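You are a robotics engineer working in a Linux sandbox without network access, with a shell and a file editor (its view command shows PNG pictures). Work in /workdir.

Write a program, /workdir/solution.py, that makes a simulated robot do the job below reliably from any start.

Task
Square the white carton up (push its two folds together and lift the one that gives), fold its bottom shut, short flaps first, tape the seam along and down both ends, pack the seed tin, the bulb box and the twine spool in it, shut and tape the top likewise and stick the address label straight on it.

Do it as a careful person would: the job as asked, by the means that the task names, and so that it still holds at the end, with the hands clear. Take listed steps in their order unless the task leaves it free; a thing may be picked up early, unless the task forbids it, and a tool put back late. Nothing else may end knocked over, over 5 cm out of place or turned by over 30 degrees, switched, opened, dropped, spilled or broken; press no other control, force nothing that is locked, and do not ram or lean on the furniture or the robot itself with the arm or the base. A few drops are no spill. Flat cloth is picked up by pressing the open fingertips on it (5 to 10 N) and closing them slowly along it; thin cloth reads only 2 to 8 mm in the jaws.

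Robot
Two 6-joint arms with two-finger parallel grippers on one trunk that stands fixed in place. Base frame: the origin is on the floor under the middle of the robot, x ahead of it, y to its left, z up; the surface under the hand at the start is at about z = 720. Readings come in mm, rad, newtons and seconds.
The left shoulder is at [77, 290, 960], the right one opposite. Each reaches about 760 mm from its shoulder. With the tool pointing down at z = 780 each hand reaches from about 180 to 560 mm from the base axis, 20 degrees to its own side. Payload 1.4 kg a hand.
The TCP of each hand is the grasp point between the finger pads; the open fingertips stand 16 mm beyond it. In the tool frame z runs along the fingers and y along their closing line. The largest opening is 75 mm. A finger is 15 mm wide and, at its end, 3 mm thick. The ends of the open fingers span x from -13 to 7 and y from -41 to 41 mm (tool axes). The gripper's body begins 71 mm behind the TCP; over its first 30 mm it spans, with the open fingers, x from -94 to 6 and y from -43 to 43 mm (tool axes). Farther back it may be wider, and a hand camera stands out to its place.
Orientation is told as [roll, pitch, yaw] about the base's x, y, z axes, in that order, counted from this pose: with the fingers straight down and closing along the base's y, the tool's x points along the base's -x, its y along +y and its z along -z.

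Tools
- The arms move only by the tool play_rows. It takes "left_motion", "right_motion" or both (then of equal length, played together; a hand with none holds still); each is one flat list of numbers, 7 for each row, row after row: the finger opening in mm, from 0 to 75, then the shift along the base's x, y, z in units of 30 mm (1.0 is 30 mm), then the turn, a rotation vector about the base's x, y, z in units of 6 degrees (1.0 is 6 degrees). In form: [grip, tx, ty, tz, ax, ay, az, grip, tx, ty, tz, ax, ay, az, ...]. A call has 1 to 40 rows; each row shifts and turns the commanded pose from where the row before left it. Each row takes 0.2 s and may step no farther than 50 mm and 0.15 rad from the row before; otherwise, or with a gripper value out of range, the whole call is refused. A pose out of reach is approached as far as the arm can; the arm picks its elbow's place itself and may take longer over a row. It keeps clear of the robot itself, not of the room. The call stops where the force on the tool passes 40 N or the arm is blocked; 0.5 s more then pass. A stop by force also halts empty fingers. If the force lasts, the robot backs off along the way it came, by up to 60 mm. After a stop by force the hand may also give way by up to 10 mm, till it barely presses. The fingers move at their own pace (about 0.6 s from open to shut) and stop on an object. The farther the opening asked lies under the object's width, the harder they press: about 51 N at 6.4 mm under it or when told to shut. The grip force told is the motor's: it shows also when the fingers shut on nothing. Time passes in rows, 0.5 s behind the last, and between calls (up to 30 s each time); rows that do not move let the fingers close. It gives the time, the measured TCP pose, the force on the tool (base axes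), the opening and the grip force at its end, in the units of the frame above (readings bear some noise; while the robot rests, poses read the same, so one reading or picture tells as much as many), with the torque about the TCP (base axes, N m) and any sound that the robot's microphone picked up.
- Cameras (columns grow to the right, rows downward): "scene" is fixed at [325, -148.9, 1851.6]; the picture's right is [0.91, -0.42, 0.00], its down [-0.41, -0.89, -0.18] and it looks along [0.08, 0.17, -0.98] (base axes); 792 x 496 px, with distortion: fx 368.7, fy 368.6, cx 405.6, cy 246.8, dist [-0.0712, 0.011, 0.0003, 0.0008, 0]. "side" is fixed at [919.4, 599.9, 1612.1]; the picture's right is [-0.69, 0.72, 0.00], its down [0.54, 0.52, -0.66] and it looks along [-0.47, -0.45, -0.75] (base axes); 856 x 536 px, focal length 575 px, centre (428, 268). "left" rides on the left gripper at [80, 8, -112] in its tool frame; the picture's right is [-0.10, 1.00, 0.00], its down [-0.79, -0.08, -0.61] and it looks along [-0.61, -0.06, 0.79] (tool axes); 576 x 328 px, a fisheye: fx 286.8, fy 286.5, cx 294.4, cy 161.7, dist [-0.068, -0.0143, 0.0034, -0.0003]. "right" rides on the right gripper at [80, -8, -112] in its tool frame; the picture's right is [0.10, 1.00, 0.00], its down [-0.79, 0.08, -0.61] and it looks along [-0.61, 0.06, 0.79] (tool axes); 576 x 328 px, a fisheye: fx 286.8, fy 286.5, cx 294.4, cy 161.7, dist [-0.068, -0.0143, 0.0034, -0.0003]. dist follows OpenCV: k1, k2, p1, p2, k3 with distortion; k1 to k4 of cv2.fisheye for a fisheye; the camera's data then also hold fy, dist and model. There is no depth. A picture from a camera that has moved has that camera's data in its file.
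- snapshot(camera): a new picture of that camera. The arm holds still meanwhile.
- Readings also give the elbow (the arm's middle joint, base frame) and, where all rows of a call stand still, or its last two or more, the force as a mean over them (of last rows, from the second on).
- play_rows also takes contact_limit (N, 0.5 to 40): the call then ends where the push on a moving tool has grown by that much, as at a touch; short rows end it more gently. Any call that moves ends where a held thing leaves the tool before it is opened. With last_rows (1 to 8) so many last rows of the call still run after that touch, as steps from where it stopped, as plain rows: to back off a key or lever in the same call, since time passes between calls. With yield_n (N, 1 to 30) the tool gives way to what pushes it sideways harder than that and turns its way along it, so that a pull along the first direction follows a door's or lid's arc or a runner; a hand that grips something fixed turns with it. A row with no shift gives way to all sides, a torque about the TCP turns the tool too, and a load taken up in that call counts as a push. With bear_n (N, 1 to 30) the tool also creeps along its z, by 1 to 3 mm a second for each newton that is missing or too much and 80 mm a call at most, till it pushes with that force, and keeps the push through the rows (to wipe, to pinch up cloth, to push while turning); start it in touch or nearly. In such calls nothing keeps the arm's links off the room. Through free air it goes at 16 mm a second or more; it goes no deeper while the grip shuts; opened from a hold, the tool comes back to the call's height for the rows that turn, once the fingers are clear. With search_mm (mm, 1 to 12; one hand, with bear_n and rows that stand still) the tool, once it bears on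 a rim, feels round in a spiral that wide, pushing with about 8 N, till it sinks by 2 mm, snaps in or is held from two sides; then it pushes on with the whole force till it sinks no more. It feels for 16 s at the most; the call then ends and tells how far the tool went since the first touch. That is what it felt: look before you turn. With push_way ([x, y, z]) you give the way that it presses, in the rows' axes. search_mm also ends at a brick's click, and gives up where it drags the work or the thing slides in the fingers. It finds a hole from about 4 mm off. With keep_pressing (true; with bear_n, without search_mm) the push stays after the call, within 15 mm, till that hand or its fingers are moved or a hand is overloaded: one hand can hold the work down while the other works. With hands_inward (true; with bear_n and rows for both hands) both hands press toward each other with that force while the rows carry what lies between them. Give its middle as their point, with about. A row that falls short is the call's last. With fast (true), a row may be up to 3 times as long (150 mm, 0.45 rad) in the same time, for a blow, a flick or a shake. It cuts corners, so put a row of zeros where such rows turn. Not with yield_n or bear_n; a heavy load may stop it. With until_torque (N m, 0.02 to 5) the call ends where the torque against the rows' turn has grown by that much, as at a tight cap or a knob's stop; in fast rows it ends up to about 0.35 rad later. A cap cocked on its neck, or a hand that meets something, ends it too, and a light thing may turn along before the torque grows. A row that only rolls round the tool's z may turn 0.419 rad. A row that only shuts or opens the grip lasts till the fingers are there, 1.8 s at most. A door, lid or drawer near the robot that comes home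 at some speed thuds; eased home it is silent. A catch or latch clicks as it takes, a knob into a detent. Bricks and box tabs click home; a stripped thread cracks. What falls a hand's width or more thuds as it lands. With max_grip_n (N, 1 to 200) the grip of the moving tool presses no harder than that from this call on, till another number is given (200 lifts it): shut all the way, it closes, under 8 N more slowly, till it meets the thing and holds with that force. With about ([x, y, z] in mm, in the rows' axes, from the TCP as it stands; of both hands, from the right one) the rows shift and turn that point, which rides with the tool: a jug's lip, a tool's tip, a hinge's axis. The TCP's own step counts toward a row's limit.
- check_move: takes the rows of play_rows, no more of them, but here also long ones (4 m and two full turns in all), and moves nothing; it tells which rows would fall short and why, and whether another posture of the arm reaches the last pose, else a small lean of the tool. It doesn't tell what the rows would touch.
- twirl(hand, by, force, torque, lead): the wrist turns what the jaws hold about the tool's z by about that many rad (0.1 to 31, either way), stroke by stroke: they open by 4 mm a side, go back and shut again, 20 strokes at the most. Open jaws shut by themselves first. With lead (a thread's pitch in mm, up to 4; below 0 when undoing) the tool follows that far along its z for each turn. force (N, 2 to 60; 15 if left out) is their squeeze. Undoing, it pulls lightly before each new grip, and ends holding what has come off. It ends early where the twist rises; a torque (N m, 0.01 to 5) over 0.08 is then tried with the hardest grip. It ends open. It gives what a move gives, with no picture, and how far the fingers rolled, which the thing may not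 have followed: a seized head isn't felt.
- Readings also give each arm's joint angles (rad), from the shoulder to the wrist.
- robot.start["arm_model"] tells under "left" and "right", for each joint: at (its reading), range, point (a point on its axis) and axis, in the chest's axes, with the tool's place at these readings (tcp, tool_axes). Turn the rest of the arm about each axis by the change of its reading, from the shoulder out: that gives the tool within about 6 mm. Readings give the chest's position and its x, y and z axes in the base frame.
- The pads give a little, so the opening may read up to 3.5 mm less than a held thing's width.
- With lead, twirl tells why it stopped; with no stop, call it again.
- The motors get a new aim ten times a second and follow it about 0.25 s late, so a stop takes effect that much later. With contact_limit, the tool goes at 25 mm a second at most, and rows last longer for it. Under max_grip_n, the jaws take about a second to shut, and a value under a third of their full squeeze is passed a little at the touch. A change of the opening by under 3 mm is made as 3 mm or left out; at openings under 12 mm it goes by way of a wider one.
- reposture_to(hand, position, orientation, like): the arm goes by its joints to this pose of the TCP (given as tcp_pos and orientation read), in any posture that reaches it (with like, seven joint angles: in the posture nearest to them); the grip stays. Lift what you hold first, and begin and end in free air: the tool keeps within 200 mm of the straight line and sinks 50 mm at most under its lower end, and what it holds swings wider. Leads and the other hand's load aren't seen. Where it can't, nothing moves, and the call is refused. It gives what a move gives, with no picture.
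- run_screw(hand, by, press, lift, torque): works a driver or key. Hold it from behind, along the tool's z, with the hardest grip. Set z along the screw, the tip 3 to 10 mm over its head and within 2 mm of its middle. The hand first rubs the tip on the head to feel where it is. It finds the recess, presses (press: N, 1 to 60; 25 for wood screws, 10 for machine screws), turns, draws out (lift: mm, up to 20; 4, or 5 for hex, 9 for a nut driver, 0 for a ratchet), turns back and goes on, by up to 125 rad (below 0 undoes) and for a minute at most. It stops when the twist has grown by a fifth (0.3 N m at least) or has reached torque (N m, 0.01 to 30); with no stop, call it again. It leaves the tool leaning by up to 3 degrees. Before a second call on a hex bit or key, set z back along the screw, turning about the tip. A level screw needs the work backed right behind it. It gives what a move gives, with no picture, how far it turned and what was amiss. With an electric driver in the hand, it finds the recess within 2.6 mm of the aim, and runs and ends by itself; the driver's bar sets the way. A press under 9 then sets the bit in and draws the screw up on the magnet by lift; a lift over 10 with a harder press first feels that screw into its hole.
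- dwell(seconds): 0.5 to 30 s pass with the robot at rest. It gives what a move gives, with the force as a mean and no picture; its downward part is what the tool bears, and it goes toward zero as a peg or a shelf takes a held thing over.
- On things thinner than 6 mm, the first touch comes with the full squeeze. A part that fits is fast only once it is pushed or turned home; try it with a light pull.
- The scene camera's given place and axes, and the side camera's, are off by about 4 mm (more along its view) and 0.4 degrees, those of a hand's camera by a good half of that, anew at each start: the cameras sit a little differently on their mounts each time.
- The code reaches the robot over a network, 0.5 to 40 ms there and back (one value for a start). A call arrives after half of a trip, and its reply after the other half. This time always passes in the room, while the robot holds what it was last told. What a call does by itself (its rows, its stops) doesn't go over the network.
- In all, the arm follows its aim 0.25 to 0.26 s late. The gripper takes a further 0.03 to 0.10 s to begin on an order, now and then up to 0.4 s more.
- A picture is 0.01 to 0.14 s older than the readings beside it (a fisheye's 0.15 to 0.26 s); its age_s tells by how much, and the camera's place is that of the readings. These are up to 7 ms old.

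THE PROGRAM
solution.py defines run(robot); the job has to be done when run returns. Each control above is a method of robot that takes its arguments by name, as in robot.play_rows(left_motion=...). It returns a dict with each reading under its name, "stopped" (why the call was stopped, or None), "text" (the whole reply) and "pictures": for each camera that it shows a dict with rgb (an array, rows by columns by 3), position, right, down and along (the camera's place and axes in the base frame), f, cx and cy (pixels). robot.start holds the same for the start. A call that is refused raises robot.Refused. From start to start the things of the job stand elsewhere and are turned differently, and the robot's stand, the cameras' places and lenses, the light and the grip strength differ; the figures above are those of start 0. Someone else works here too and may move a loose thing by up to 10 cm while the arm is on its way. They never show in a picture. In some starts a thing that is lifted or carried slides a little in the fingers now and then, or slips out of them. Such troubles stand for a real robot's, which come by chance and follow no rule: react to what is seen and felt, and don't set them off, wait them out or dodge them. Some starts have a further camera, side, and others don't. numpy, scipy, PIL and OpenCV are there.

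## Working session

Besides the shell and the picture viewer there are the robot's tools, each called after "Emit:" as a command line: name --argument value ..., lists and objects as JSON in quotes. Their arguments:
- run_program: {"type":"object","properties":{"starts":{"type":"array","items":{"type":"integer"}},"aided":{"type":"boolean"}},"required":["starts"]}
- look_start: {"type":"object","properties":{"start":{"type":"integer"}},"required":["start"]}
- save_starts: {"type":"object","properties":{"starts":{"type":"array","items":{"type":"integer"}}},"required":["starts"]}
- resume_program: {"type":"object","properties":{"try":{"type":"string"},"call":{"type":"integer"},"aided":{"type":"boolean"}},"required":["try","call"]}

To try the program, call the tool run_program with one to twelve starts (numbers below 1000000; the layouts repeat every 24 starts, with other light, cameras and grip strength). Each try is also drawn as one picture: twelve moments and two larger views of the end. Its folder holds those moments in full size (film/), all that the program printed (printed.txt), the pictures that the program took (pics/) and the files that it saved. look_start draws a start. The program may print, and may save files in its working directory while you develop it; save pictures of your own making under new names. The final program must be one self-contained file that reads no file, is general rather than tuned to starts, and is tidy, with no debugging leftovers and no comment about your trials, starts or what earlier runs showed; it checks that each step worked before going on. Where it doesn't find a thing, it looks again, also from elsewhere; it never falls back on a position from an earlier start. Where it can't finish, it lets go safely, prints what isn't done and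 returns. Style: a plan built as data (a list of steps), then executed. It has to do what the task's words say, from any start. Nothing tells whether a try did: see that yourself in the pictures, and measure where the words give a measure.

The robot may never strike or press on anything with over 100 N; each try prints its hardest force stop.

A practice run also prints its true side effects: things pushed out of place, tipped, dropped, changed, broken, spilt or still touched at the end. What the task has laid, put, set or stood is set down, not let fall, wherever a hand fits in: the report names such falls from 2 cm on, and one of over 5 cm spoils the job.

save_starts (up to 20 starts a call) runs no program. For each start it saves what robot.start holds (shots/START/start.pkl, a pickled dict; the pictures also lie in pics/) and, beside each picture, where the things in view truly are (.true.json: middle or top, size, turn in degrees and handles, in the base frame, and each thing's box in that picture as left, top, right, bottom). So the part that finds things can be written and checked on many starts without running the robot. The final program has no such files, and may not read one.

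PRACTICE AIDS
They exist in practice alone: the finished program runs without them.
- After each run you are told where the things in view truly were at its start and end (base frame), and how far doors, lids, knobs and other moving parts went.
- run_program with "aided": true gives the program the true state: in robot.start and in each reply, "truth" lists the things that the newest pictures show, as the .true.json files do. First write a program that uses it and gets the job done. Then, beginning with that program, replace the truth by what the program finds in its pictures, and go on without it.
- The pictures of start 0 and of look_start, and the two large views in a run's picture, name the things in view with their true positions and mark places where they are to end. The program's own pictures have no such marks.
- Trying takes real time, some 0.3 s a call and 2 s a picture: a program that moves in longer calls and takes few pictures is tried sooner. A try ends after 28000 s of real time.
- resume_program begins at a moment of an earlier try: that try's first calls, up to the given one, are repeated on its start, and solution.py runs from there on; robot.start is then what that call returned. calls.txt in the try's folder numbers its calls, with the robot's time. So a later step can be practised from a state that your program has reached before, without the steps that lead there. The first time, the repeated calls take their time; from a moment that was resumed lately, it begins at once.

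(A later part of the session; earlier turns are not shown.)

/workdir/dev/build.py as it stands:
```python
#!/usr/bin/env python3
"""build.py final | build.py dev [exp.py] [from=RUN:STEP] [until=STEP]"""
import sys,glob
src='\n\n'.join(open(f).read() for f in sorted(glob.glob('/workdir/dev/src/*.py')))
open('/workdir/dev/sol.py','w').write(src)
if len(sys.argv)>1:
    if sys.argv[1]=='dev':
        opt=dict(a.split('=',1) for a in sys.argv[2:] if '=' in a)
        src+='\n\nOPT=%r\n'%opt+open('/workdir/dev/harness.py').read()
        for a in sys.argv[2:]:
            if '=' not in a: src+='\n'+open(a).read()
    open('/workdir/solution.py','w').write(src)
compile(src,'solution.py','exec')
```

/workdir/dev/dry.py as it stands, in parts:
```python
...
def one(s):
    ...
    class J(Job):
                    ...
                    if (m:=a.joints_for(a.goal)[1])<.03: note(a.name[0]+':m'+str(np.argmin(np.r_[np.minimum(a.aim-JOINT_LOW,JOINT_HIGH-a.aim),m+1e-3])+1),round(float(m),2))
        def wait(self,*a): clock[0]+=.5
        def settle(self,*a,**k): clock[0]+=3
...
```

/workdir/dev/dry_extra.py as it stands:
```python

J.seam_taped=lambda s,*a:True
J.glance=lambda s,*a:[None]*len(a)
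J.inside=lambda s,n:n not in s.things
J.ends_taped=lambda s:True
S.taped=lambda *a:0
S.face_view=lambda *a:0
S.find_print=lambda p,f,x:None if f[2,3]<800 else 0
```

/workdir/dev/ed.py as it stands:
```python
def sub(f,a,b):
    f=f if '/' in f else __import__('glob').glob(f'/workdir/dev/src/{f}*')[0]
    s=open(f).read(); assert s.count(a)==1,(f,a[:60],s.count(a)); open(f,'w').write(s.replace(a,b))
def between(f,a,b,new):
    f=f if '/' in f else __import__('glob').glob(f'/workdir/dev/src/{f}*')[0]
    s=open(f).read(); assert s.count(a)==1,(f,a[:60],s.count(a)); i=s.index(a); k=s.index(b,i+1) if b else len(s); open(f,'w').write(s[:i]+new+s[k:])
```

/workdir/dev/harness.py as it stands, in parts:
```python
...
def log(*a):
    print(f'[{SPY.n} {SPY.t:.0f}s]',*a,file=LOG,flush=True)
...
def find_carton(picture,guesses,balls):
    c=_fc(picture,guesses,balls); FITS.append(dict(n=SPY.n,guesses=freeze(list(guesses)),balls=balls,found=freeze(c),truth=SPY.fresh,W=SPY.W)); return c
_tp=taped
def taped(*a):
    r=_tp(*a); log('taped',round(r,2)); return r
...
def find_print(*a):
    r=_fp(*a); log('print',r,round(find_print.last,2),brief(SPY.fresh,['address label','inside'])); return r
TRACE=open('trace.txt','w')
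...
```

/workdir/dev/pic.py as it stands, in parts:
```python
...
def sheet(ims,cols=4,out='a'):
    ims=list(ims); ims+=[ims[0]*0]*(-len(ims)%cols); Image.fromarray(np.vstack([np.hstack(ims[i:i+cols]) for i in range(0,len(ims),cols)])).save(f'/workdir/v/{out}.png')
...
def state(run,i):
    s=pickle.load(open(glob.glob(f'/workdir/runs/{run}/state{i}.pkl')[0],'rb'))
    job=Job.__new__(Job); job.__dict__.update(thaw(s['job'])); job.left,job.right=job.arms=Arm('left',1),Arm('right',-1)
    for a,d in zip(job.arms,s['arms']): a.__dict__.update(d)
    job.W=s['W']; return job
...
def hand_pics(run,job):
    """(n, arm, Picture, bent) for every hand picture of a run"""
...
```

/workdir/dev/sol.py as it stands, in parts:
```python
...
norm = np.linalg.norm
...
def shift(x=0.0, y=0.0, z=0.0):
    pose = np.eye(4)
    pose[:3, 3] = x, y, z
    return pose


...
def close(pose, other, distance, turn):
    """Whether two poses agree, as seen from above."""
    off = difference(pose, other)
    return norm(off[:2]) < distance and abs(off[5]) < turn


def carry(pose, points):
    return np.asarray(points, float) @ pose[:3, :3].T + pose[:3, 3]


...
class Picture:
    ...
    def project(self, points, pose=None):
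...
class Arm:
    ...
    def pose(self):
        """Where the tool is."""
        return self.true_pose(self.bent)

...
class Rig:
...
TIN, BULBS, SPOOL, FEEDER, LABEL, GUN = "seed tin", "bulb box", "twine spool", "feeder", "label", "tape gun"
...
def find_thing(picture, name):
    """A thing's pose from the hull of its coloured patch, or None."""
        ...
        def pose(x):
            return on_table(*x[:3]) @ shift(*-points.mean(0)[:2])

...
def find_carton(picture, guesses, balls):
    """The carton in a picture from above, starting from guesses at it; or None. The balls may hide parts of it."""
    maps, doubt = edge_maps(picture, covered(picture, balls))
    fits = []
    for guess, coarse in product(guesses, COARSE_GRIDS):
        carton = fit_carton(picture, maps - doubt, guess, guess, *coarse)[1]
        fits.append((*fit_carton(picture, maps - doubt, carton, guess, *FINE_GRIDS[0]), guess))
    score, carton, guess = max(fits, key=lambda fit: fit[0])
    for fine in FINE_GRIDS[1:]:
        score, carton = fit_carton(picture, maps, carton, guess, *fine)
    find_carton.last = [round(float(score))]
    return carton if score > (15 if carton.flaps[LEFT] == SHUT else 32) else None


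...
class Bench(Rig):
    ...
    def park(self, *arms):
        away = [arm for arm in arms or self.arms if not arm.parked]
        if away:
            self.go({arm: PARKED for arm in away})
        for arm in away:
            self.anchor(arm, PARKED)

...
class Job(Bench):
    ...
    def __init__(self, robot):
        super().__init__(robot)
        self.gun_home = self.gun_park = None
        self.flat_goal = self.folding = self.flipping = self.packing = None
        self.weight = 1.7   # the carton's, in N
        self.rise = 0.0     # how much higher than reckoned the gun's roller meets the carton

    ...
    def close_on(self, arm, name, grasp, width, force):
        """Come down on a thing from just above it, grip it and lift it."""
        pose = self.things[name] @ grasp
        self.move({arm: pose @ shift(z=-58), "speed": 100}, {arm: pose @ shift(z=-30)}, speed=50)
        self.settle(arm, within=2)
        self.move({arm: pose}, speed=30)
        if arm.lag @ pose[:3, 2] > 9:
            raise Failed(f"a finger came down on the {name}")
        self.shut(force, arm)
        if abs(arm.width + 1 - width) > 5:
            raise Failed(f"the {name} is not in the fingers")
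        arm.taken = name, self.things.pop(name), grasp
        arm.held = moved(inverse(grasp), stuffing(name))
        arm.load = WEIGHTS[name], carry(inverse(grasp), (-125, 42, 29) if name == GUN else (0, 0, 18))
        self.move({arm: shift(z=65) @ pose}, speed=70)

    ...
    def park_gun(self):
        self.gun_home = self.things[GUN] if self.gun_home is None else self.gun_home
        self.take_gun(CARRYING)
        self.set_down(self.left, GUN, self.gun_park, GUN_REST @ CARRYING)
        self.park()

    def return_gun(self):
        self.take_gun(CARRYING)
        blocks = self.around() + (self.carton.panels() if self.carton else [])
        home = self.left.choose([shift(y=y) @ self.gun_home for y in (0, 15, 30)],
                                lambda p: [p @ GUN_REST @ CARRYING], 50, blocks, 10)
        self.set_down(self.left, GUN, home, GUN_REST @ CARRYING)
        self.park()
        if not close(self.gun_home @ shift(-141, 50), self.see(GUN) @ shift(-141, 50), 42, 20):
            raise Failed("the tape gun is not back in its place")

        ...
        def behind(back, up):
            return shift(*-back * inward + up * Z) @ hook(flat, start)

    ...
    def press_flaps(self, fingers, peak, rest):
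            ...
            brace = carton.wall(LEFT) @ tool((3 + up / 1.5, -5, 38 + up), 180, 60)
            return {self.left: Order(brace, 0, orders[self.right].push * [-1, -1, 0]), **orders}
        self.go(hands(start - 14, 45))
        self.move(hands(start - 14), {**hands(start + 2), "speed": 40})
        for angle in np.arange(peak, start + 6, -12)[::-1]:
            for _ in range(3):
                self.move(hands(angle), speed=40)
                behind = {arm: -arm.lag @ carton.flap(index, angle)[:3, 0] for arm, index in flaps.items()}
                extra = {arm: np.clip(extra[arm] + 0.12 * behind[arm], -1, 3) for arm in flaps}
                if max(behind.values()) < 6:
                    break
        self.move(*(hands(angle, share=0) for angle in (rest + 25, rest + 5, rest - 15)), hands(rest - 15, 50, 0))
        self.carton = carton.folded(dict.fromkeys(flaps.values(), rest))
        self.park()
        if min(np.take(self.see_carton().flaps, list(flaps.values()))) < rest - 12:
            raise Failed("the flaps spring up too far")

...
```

View /workdir/v/a.png

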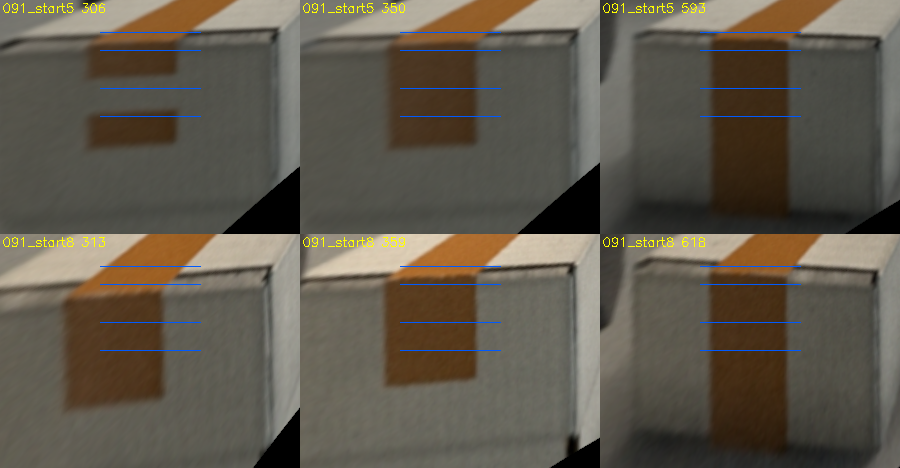

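View /workdir/runs/091_start7/film.png

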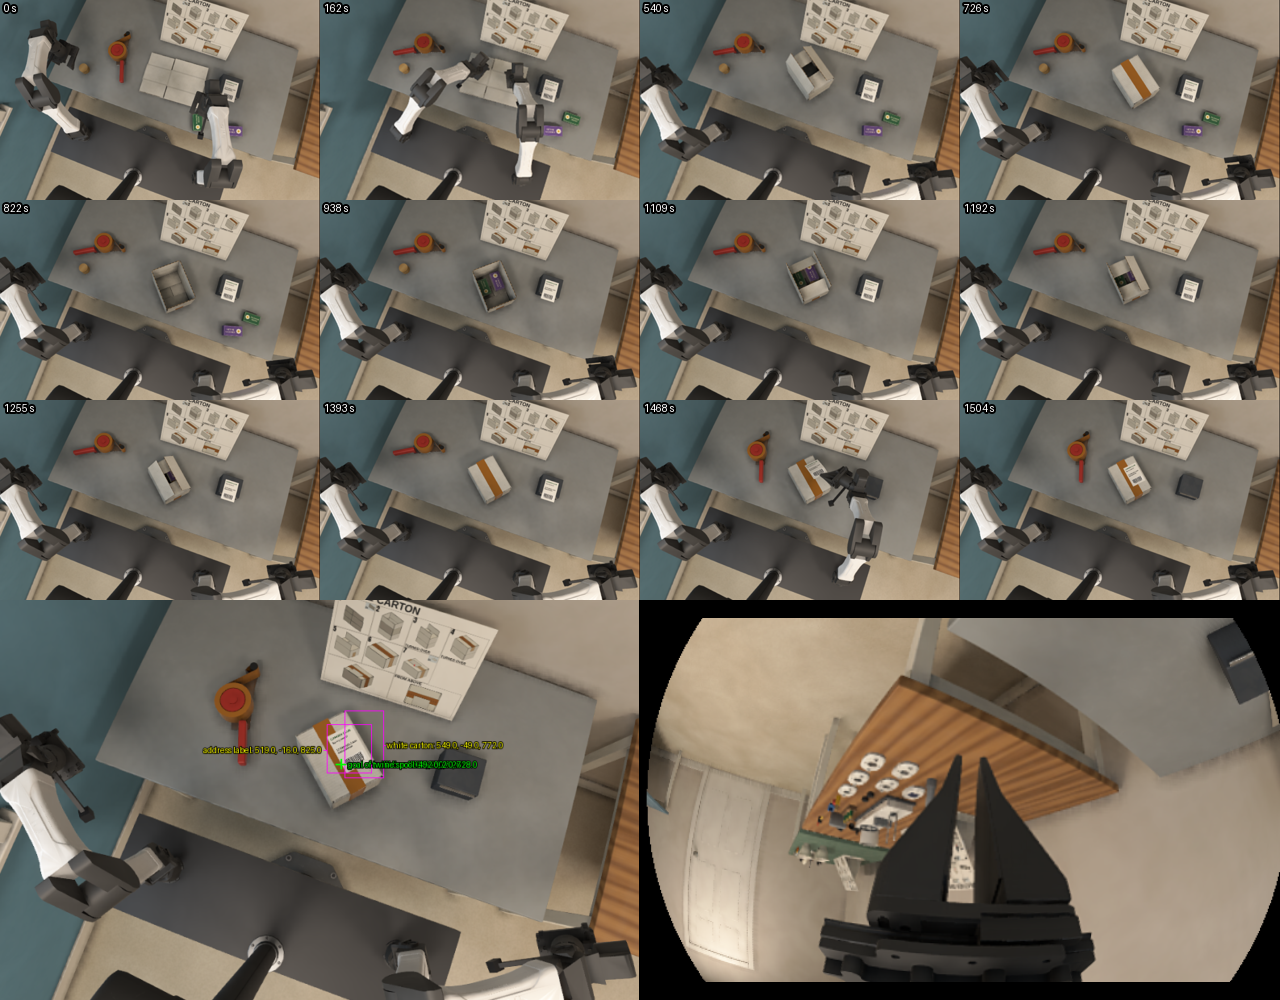

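```bash
cd /workdir && cat dev/src/10_camera.py dev/src/30_flat.py dev/src/35_things.py
```

```text
# ---------------------------------------------------------------- pictures

class Picture:
    """An image together with its camera's lens and pose."""

    def __init__(self, data, pose=None):
        self.rgb = np.asarray(data["rgb"], np.uint8)
        self.grey = cv2.GaussianBlur(self.rgb.astype(np.float32).mean(2), (0, 0), 0.7)
        self.focal = np.array([data["f"], data.get("fy", data["f"])])
        self.centre = np.array([data["cx"], data["cy"]])
        self.fisheye = data.get("model") == "fisheye"
        self.dist = np.r_[data.get("dist", []), np.zeros(5)]
        self.usable = np.ones(self.grey.shape, np.uint8)
        if pose is None:
            pose = np.eye(4)
            pose[:3] = np.stack([data[key] for key in ("right", "down", "along", "position")], 1)
        self.pose = pose

    def project(self, points, pose=None):
        x, y, z = np.moveaxis(carry(inverse(self.pose if pose is None else pose), points), -1, 0)
        k = self.dist
        if self.fisheye:
            radius = np.maximum(np.hypot(x, y), 1e-9)
            angle = np.minimum(np.arctan2(radius, z), 1.6)
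            gain = angle * np.polyval([k[3], k[2], k[1], k[0], 1], angle ** 2) / radius
            u, v = x * gain, y * gain
        else:
            x, y = x / np.maximum(z, 1), y / np.maximum(z, 1)
            r2 = x * x + y * y
            gain = np.polyval([k[4], k[1], k[0], 1], r2)
            u = x * gain + 2 * k[2] * x * y + k[3] * (r2 + 2 * x * x)
            v = y * gain + 2 * k[3] * x * y + k[2] * (r2 + 2 * y * y)
        return np.stack([u, v], -1) * self.focal + self.centre

    def colours(self, points):
        """The colours seen at a grid of points; black where the picture has none."""
        pixels = self.project(points).astype(np.float32)
        seen = cv2.remap(self.usable, pixels, None, cv2.INTER_NEAREST)
        return cv2.remap(self.rgb, pixels, None, cv2.INTER_LINEAR) * seen[..., None]

    def profiles(self, points, along, outward, reach, pose=None, image=None):
        """Brightness across edges, in quarter-pixel steps, with its pixels and normals."""
        middle = self.project(points, pose)
        tangent = unit(self.project(points + along, pose) - middle)
        normal = tangent[:, ::-1] * [1, -1]
        normal *= np.sign(((self.project(points + outward, pose) - middle) * normal).sum(1))[:, None]
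        pixels = middle[:, None] + normal[:, None] * np.arange(-reach, reach + 0.01, 0.25)[:, None]
        image = self.grey if image is None else image
        values = np.mean([read_at(image, pixels + step * tangent[:, None]) for step in (-2.4, -0.8, 0.8, 2.4)], 0)
        return values, pixels, normal, read_at(self.usable, pixels, 0).min(1) > 0


def read_at(image, pixels, order=1):
    return ndimage.map_coordinates(image, [pixels[..., 1], pixels[..., 0]], order=order)


def grid(pose, xs, ys):
    """Points in the pose's xy plane, as rows along x."""
    x, y = np.meshgrid(xs, ys)
    return carry(pose, np.stack([x, y, np.zeros_like(x)], -1))
# ---------------------------------------------------------------- the flat carton, and calibration on it
# Its frame: x from the fold that stays on the table to the fold that gives, y toward the top flaps.

def flat_features():
    """Points on the flat carton's outline and dark lines: place, outward normal, is it a line."""
    lines = [((-180, -42), (-180, 42), -X, 0), ((180.3, -45), (180.3, 45), X, 0), ((-31, -40), (-31, 40), X, 1)]
    for s in (1, -1):
        lines += [((-172, s * 122.6), (-38, s * 122.6), s * Y, 0), ((-24, s * 126.7), (172, s * 126.7), s * Y, 0),
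                  ((-176.9, s * 54), (-176.9, s * 118), -X, 0), ((177, s * 56), (177, s * 122), X, 0),
                  ((-31.1, s * 56), (-31.1, s * 118), X, 1),
                  ((-170, s * 46.8), (-40, s * 46.8), Y, 1), ((-20, s * 50.7), (170, s * 50.7), Y, 1)]
    rows = []
    for start, end, normal, dark in lines:
        for x, y in np.linspace(start, end, int(norm(np.subtract(end, start)) / 7)):
            rows.append([x, y, np.interp(x, [-180, -30], [7, 12.3]), *normal, dark])
    rows = np.array(rows)
    return rows[:, :3], rows[:, 3:6], rows[:, 6] > 0


FLAT_POINTS, FLAT_NORMALS, FLAT_LINES = flat_features()
FLAT_SLOTS = FLAT_LINES & (abs(FLAT_POINTS[:, 1]) > 55)


def match_flat(picture, camera, flat, reach):
    """Where the flat carton's features show, within some pixels of where they are expected."""
    points, outward = carry(flat, FLAT_POINTS), FLAT_NORMALS @ flat[:3, :3].T
    values, pixels, normals, usable = picture.profiles(points, np.cross(outward, Z), outward, reach + 3, camera)
    strength = np.where(FLAT_LINES[:, None], (values[:, 24:] + values[:, :-24]) / 2 - values[:, 12:-12],
                        values[:, 10:-14] - values[:, 14:-10])
    best = strength.argmax(1)
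    found = usable & (strength.max(1) > 2.5) & (best > 0) & (best < strength.shape[1] - 1)
    if reach > 6 or not picture.fisheye:
        found &= ~FLAT_LINES | FLAT_SLOTS
    else:   # a cut edge that faces the camera shows its thickness
        found &= FLAT_LINES | (((camera[:3, 3] - points) * outward).sum(1) < 0) | (FLAT_NORMALS[:, 1] != 0)
    return FLAT_POINTS[found], pixels[np.arange(len(best)), best + 12][found], normals[found]


def fit_flat(picture, poses, start, reaches):
    """Fit numbers from which poses() makes the camera's and the flat carton's pose."""
    for reach in reaches:
        points, pixels, normals = match_flat(picture, *poses(start), reach)

        def misfit(x):
            camera, flat = poses(x)
            return np.r_[((picture.project(carry(flat, points), camera) - pixels) * normals).sum(1),
                         (x - start) * reach / 300]
        fit = least_squares(misfit, start, loss="cauchy", f_scale=reach / 6, max_nfev=15)
        start = fit.x
    return fit, int((abs(fit.fun[:-len(start)]) < 0.8).sum())


def find_flat(picture):
    """The flat carton's pose in a picture from above, or None."""
    xs, ys = np.arange(50, 900, 4.0), np.arange(-520, 520, 4.0)
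    view = picture.colours(grid(shift(z=TABLE + 10), xs, ys)).min(2).astype(np.float32)
    view = cv2.GaussianBlur(np.log(view + 20), (0, 0), 0.8)
    slopes = [cv2.Sobel(view, -1, *order) / 8 for order in ((1, 0), (0, 1))]
    damping = np.hypot(*slopes) + 0.04
    layers = [slope / damping for slope in slopes] + [np.clip(4 * (cv2.medianBlur(view, 5) - view), 0, 0.5)]
    best = (-np.inf,)
    for yaw in range(-180, 180, 2):
        cells = np.round(carry(rz(yaw), FLAT_POINTS)[:, :2] / 4).astype(int) + 56
        weights = np.c_[-carry(rz(yaw), FLAT_NORMALS)[:, :2] * ~FLAT_LINES[:, None], 3 * FLAT_SLOTS]
        score = 0
        for layer, weight in zip(layers, weights.T):
            kernel = np.zeros((113, 113), np.float32)
            np.add.at(kernel, (cells[:, 1], cells[:, 0]), weight)
            score = score + cv2.filter2D(layer, -1, kernel)
        row, column = np.unravel_index(score.argmax(), score.shape)
        best = max(best, (score.max(), xs[column], ys[row], yaw))
    fit, count = fit_flat(picture, lambda x: (picture.pose, on_table(*x)), np.array(best[1:]), (5, 3, 2))
    return on_table(*fit.x) if count > 90 else None


def locate_camera(picture, flat):
    """A hand camera's true pose from its view of the flat carton, and the weight of each direction; or None."""
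    best = (0, None)
    for lean in [(0, 0)] + [(x, y) for x in (-4, 0, 4) for y in (-4, 0, 4) if x or y]:
        fit, count = fit_flat(picture, lambda x: (nudged(picture.pose, x), flat), np.array([0, 0, 0, *lean, 0.0]),
                              (28, 20, 12, 8, 5, 3, 2))
        if count > best[0]:
            best = count, fit
        if count > 150:
            break
    count, fit = best
    if count < 100:
        return None
    spread = inverse(fit.jac.T @ fit.jac) + np.diag([0.6, 0.6, 0.6, 0.15, 0.15, 0.15]) ** 2
    return nudged(picture.pose, fit.x), np.linalg.cholesky(inverse(spread)).T


def fingertip_pixels(arm, picture, backdrop):
    """Where the tips of the open fingers show against the brightest backdrop seen."""
    tips = []
    for tip in ([6, -39.3, 15], [6, 39.3, 15]):
        u, v = picture.project(tip, arm.mount).astype(int)
        patch = cv2.resize(backdrop[v - 25:v + 45, u - 30:u + 30], None, fx=4, fy=4, interpolation=cv2.INTER_CUBIC)
        labels, _ = ndimage.label(patch < np.percentile(patch, [4, 60]).mean())
        rows, columns = np.nonzero(labels == np.bincount(labels[labels > 0]).argmax())
        end = rows < rows.min() + 12
        tips.append((tip, np.array([u - 30, v - 25]) + (np.array([columns[end].mean(), rows.min()]) - 1.5) / 4))
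    return tips


def calibrate(arm, views, flat):
    """Fit the arm's errors to its camera's views (picture, joint angles) of the flat carton."""
    backdrop = np.max([picture.grey for picture, _ in views], 0)
    usable = ndimage.binary_erosion(backdrop > 0.55 * np.percentile(backdrop, 85), iterations=2).astype(np.uint8)
    lens = views[0][0]
    tips = fingertip_pixels(arm, lens, backdrop)
    usual = np.array([1, 1, 1, 3, 3, 3, 12, 12, 8, 2.5, 2.5, 2.5, 0.3, 0.3, 0.3])
    sights = []

    def misfit(errors):
        mount = nudged(arm.mount, errors[9:])
        return np.concatenate([errors / usual] + [(lens.project(tip, mount) - pixel) / 0.7 for tip, pixel in tips]
                              + [weight @ difference(seen, arm.camera_pose(bent, errors))
                                 for bent, seen, weight in sights])
    for picture, bent in views:
        picture.usable, picture.pose = usable, arm.camera_pose(bent)
        found = locate_camera(picture, flat)
        if found:
            sights.append((bent, *found))
            arm.errors = least_squares(misfit, arm.errors, loss="soft_l1", f_scale=2).x
    return len(sights) >= 5 and np.median(abs(misfit(arm.errors))) < 2
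# ---------------------------------------------------------------- the loose things
# A thing's frame lies on the table under its middle, x along its length.

TIN, BULBS, SPOOL, FEEDER, LABEL, GUN = "seed tin", "bulb box", "twine spool", "feeder", "label", "tape gun"
SIZES = {TIN: (95, 56, 28), BULBS: (105, 55, 40), SPOOL: (52, 52, 40), FEEDER: (118, 120, 75), LABEL: (114, 76, 75)}
WEIGHTS = {TIN: 1.1, BULBS: 1.5, SPOOL: 0.5, GUN: 4.0}
GUN_REST = shift(z=29)
COMPASS = np.array([(cos(a), sin(a)) for a in range(0, 360, 10)])
WORKTOP = grid(shift(z=TABLE), np.arange(230, 900, 10.0), np.arange(-740, 740, 10.0))

# Tests on red, green and blue, taken relative to the table's.
TINTS = {
    TIN: lambda r, g, b: (g > 1.14 * r) & (g > 1.14 * b) & (g > 0.2),
    BULBS: lambda r, g, b: (b > 1.25 * g) & (r > 1.08 * g) & (b > r) & (b > 0.2),
    SPOOL: lambda r, g, b: (r > 1.33 * b) & (g > 0.74 * r) & (g > 1.15 * b) & (r > 0.3),
    LABEL: lambda r, g, b: (b > 1.3) & (b > 0.8 * r),
    GUN: lambda r, g, b: (r > 2.1 * g) & (b > 0.62 * g) & (r > 0.3),
}


def cuboid(xs, ys, zs):
    return np.array([(x, y, z) for x in np.linspace(*xs, 3) for y in np.linspace(*ys, 3) for z in zs])


def ring(x, y, z, radius):
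    return np.c_[radius * COMPASS + (x, y), np.full(len(COMPASS), z)]


def outline(name):
    """Points that span the coloured part of a thing."""
    if name == GUN:
        return np.vstack([ring(*HUB[:2], 55, 37), cuboid((-294, -171), (HANDLE - 10.5, HANDLE + 10.5), (13, 45))])
    length, width, height = SIZES[name]
    if name == SPOOL:
        return np.vstack([ring(0, 0, z, width / 2) for z in (0, height)])
    return cuboid((-length / 2, length / 2), (-width / 2, width / 2), (height * (name == LABEL), height))


def solids(name, pose):
    """A thing on the table as blocks."""
    if name == GUN:
        return [block(pose, (-296, -160), (HANDLE - 12, HANDLE + 12), (0, 46)), block(pose, (-70, 13), (-13, 45), (0, 58)),
                *(block(pose @ shift(*HUB) @ rz(a), (-55, 55), (-23, 23), (0, 58)) for a in (0, 45, 90, 135))]
    length, width, height = SIZES[name]
    return [block(pose, (-length / 2, length / 2), (-width / 2, width / 2), ((height - 1) * (name == LABEL), height))]


def balanced(picture):
    """The picture's red, green and blue relative to the table's."""
    colours = picture.colours(WORKTOP[20:-20, 15:-15]).reshape(-1, 3)
    return np.moveaxis(picture.rgb / np.median(colours[colours.min(1) > 25], 0), 2, 0)


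def patches(picture, name):
    """The sizeable patches of a thing's colour over the table: their pixels, about where they are, a pixel's size there."""
    mask = TINTS[name](*balanced(picture))
    mask = ndimage.binary_propagation(ndimage.binary_erosion(mask), np.ones((3, 3)), mask)
    table = WORKTOP.reshape(-1, 3) + 25 * Z
    seen = picture.project(table)
    scales = norm(table - picture.pose[:3, 3], axis=1) / picture.focal[0]
    labels = mask * ndimage.label(ndimage.distance_transform_edt(~mask) <= 1 + 22 / scales.min() * (name == GUN))[0]
    for label in np.flatnonzero(np.bincount(labels[mask]) > 40):
        pixels = np.argwhere(labels == label)[:, ::-1]
        distances = norm(seen - pixels.mean(0), axis=1)
        scale = scales[distances.argmin()]
        if distances.min() * scale < 13 and 900 < len(pixels) * scale ** 2 < 24000:
            yield pixels, table[distances.argmin()], scale


def find_thing(picture, name):
    """A thing's pose from the hull of its coloured patch, or None."""
    points, best = outline(name), (2.0 if name == LABEL else 3.5, None)
    for pixels, place, scale in patches(picture, name):
        hull = (pixels @ COMPASS.T).max(0)

        def pose(x):
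            return on_table(*x[:3]) @ shift(*-points.mean(0)[:2])

        def misfit(x):
            return np.r_[((picture.project(carry(pose(x), points)) @ COMPASS.T).max(0) - hull) * scale + x[3], x[3]]
        for yaw in range(0, 360 if name == GUN else 180, 60):
            fit = least_squares(misfit, [*place[:2], yaw, 0], loss="soft_l1", f_scale=2, max_nfev=25)
            best = min(best, (np.sqrt(np.mean(fit.fun ** 2)), pose(fit.x)), key=lambda pair: pair[0])
    find_thing.last = best[0]
    return best[1]


def find_label(picture):
    """The label on the feeder, x from its free end to the end that has the dark feeder round it; or None."""
    label = find_thing(picture, LABEL)
    if label is None:
        return None
    rim = shift(z=SIZES[FEEDER][2]), np.arange(62, 82, 4), np.arange(-50, 51, 10)
    return min((label @ rz(turn) for turn in (0, 180)), key=lambda pose: picture.colours(carry(pose, grid(*rim))).mean())


def face_view(picture, face, length, width):
    """A piece of a flat face, in grey and as if seen from straight above."""
    return np.float32(picture.colours(grid(face, np.arange(-length, length, 4) / 2, np.arange(-width, width, 4) / 2)).mean(2))


def find_print(picture, face, pattern):
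    """By how much a pattern is turned on a face, or None if it does not show there."""
    match, turn = max((cv2.matchTemplate(face_view(picture, face @ rz(turn), 220, 180), pattern, cv2.TM_CCOEFF_NORMED).max(), turn)
                      for turn in range(-45, 46))
    find_print.last = match
    return turn if match > 0.6 else None


def find_board(picture, flat):
    """The instruction board that leans behind the work, as blocks."""
    points = grid(shift(z=TABLE), np.arange(620, 1000, 4.0), np.arange(-500, 500, 4.0))
    inside = (abs(carry(inverse(flat), points))[..., :2] < [192, 139]).all(-1)
    bright = (read_at(balanced(picture).min(0), picture.project(points)) > 1.25) & ~inside
    labels, count = ndimage.label(ndimage.binary_opening(ndimage.binary_fill_holes(bright), iterations=2))
    if not count:
        return []
    board = labels == np.bincount(labels[labels > 0]).argmax()
    x, y = points[board.any(1), board.argmax(1)[board.any(1)], :2].T
    line = least_squares(lambda k: np.polyval(k, y) - x, [0, np.median(x)], loss="cauchy", f_scale=4)
    y = y[abs(line.fun) < 60]
    foot = on_table(line.x[1], 0, -np.degrees(np.arctan(line.x[0])))
    return [block(foot @ ry(25), (0, 150), (y.min(), y.max()), (0, 300))]
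```

```bash
cd /workdir; cat > dev/d10.py <<'EOF'
from pic import *
run='091_start7'; j=state(run,14); H=hand_pics(run,j); b=j.board[0]; face=b.pose@shift(-b.half[0])
best=[]
for n,a,p,_,w in H:
    c=carry(face,[0,-60,-110]); u=p.project(c)
    if 40<u[0]<536 and 30<u[1]<300: best.append((norm(p.pose[:3,3]-c),n,p))
best.sort(key=lambda t:t[0]); print([(round(d),n) for d,n,_ in best])
sheet([cv2.resize(p.rgb,None,fx=1.2,fy=1.2,interpolation=cv2.INTER_CUBIC) for _,_,p in best[:2]],2)
EOF
python3 dev/d10.py; ls v | grep -i leaf
```

```text
[(366, 40), (449, 58), (499, 554), (508, 17), (521, 55), (522, 294), (528, 32), (540, 14), (540, 29), (542, 61), (556, 20), (558, 26), (562, 555), (588, 35), (595, 52), (603, 295), (785, 384)]
```

View /workdir/v/a.png

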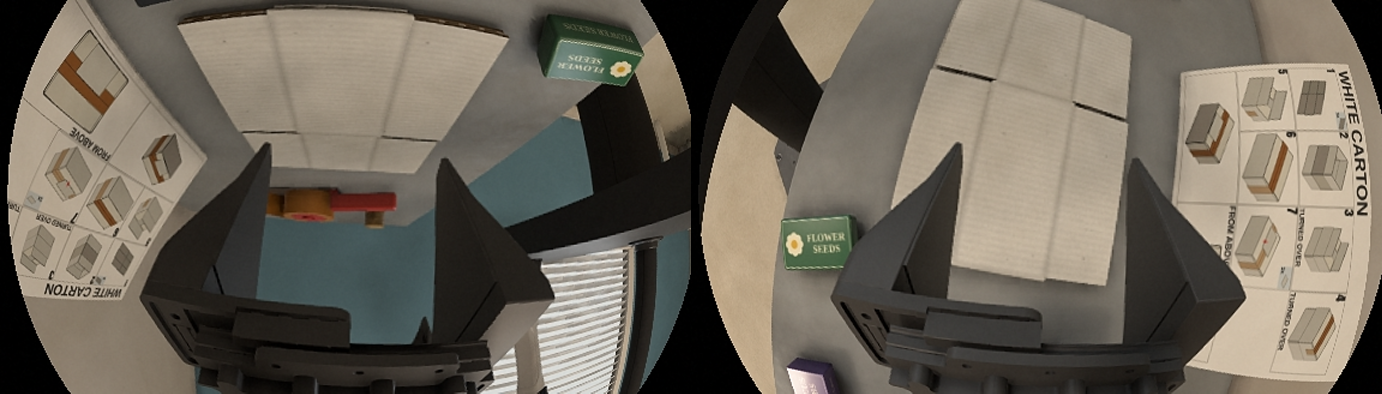

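```bash
cd /workdir/dev && cat > d1.py <<'EOF'
from ed import *
sub('35','    find_thing.last = best[0]\n','')
sub('35','    find_print.last = match\n','')
sub('40','    find_carton.last = [round(float(score))]\n','')
sub('/workdir/dev/harness.py',"log('print',r,round(find_print.last,2),","log('print',r,")
sub('/workdir/dev/harness.py',"_tp=taped\n","""_ft=fit_carton
def fit_carton(*a):
    r=_ft(*a); find_carton.last=[round(float(r[0]))]; return r
_tp=taped
""")
sub('55','0.12 * behind[arm], -1, 3)','0.12 * behind[arm], -2.5, 3)')
sub('55','''        self.gun_home = self.gun_park = None
        self.flat_goal = self.folding''','''        self.homes = {}     # where each thing was first taken from
        self.gun_park = self.flat_goal = self.folding''')
sub('55','''        arm.taken = name, self.things.pop(name), grasp
''','''        self.homes.setdefault(name, self.things[name])
        arm.taken = name, self.things.pop(name), grasp
''')
sub('55','''        self.gun_home = self.things[GUN] if self.gun_home is None else self.gun_home
''','')
sub('55','shift(y=y) @ self.gun_home for','shift(y=y) @ self.homes[GUN] for')
sub('55','close(self.gun_home @','close(self.homes[GUN] @')
EOF
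python3 d1.py; grep -n "def wait" dry.py | head -1; sed -i 's/        def wait(self,\*a): clock\[0\]+=.5/        def wait(self,*a): clock[0]+=.5\n        def send(self,*a): pass/' dry.py; cd ..; python3 dev/build.py dev retry=4
```

```text
31:        def wait(self,*a): clock[0]+=.5
```

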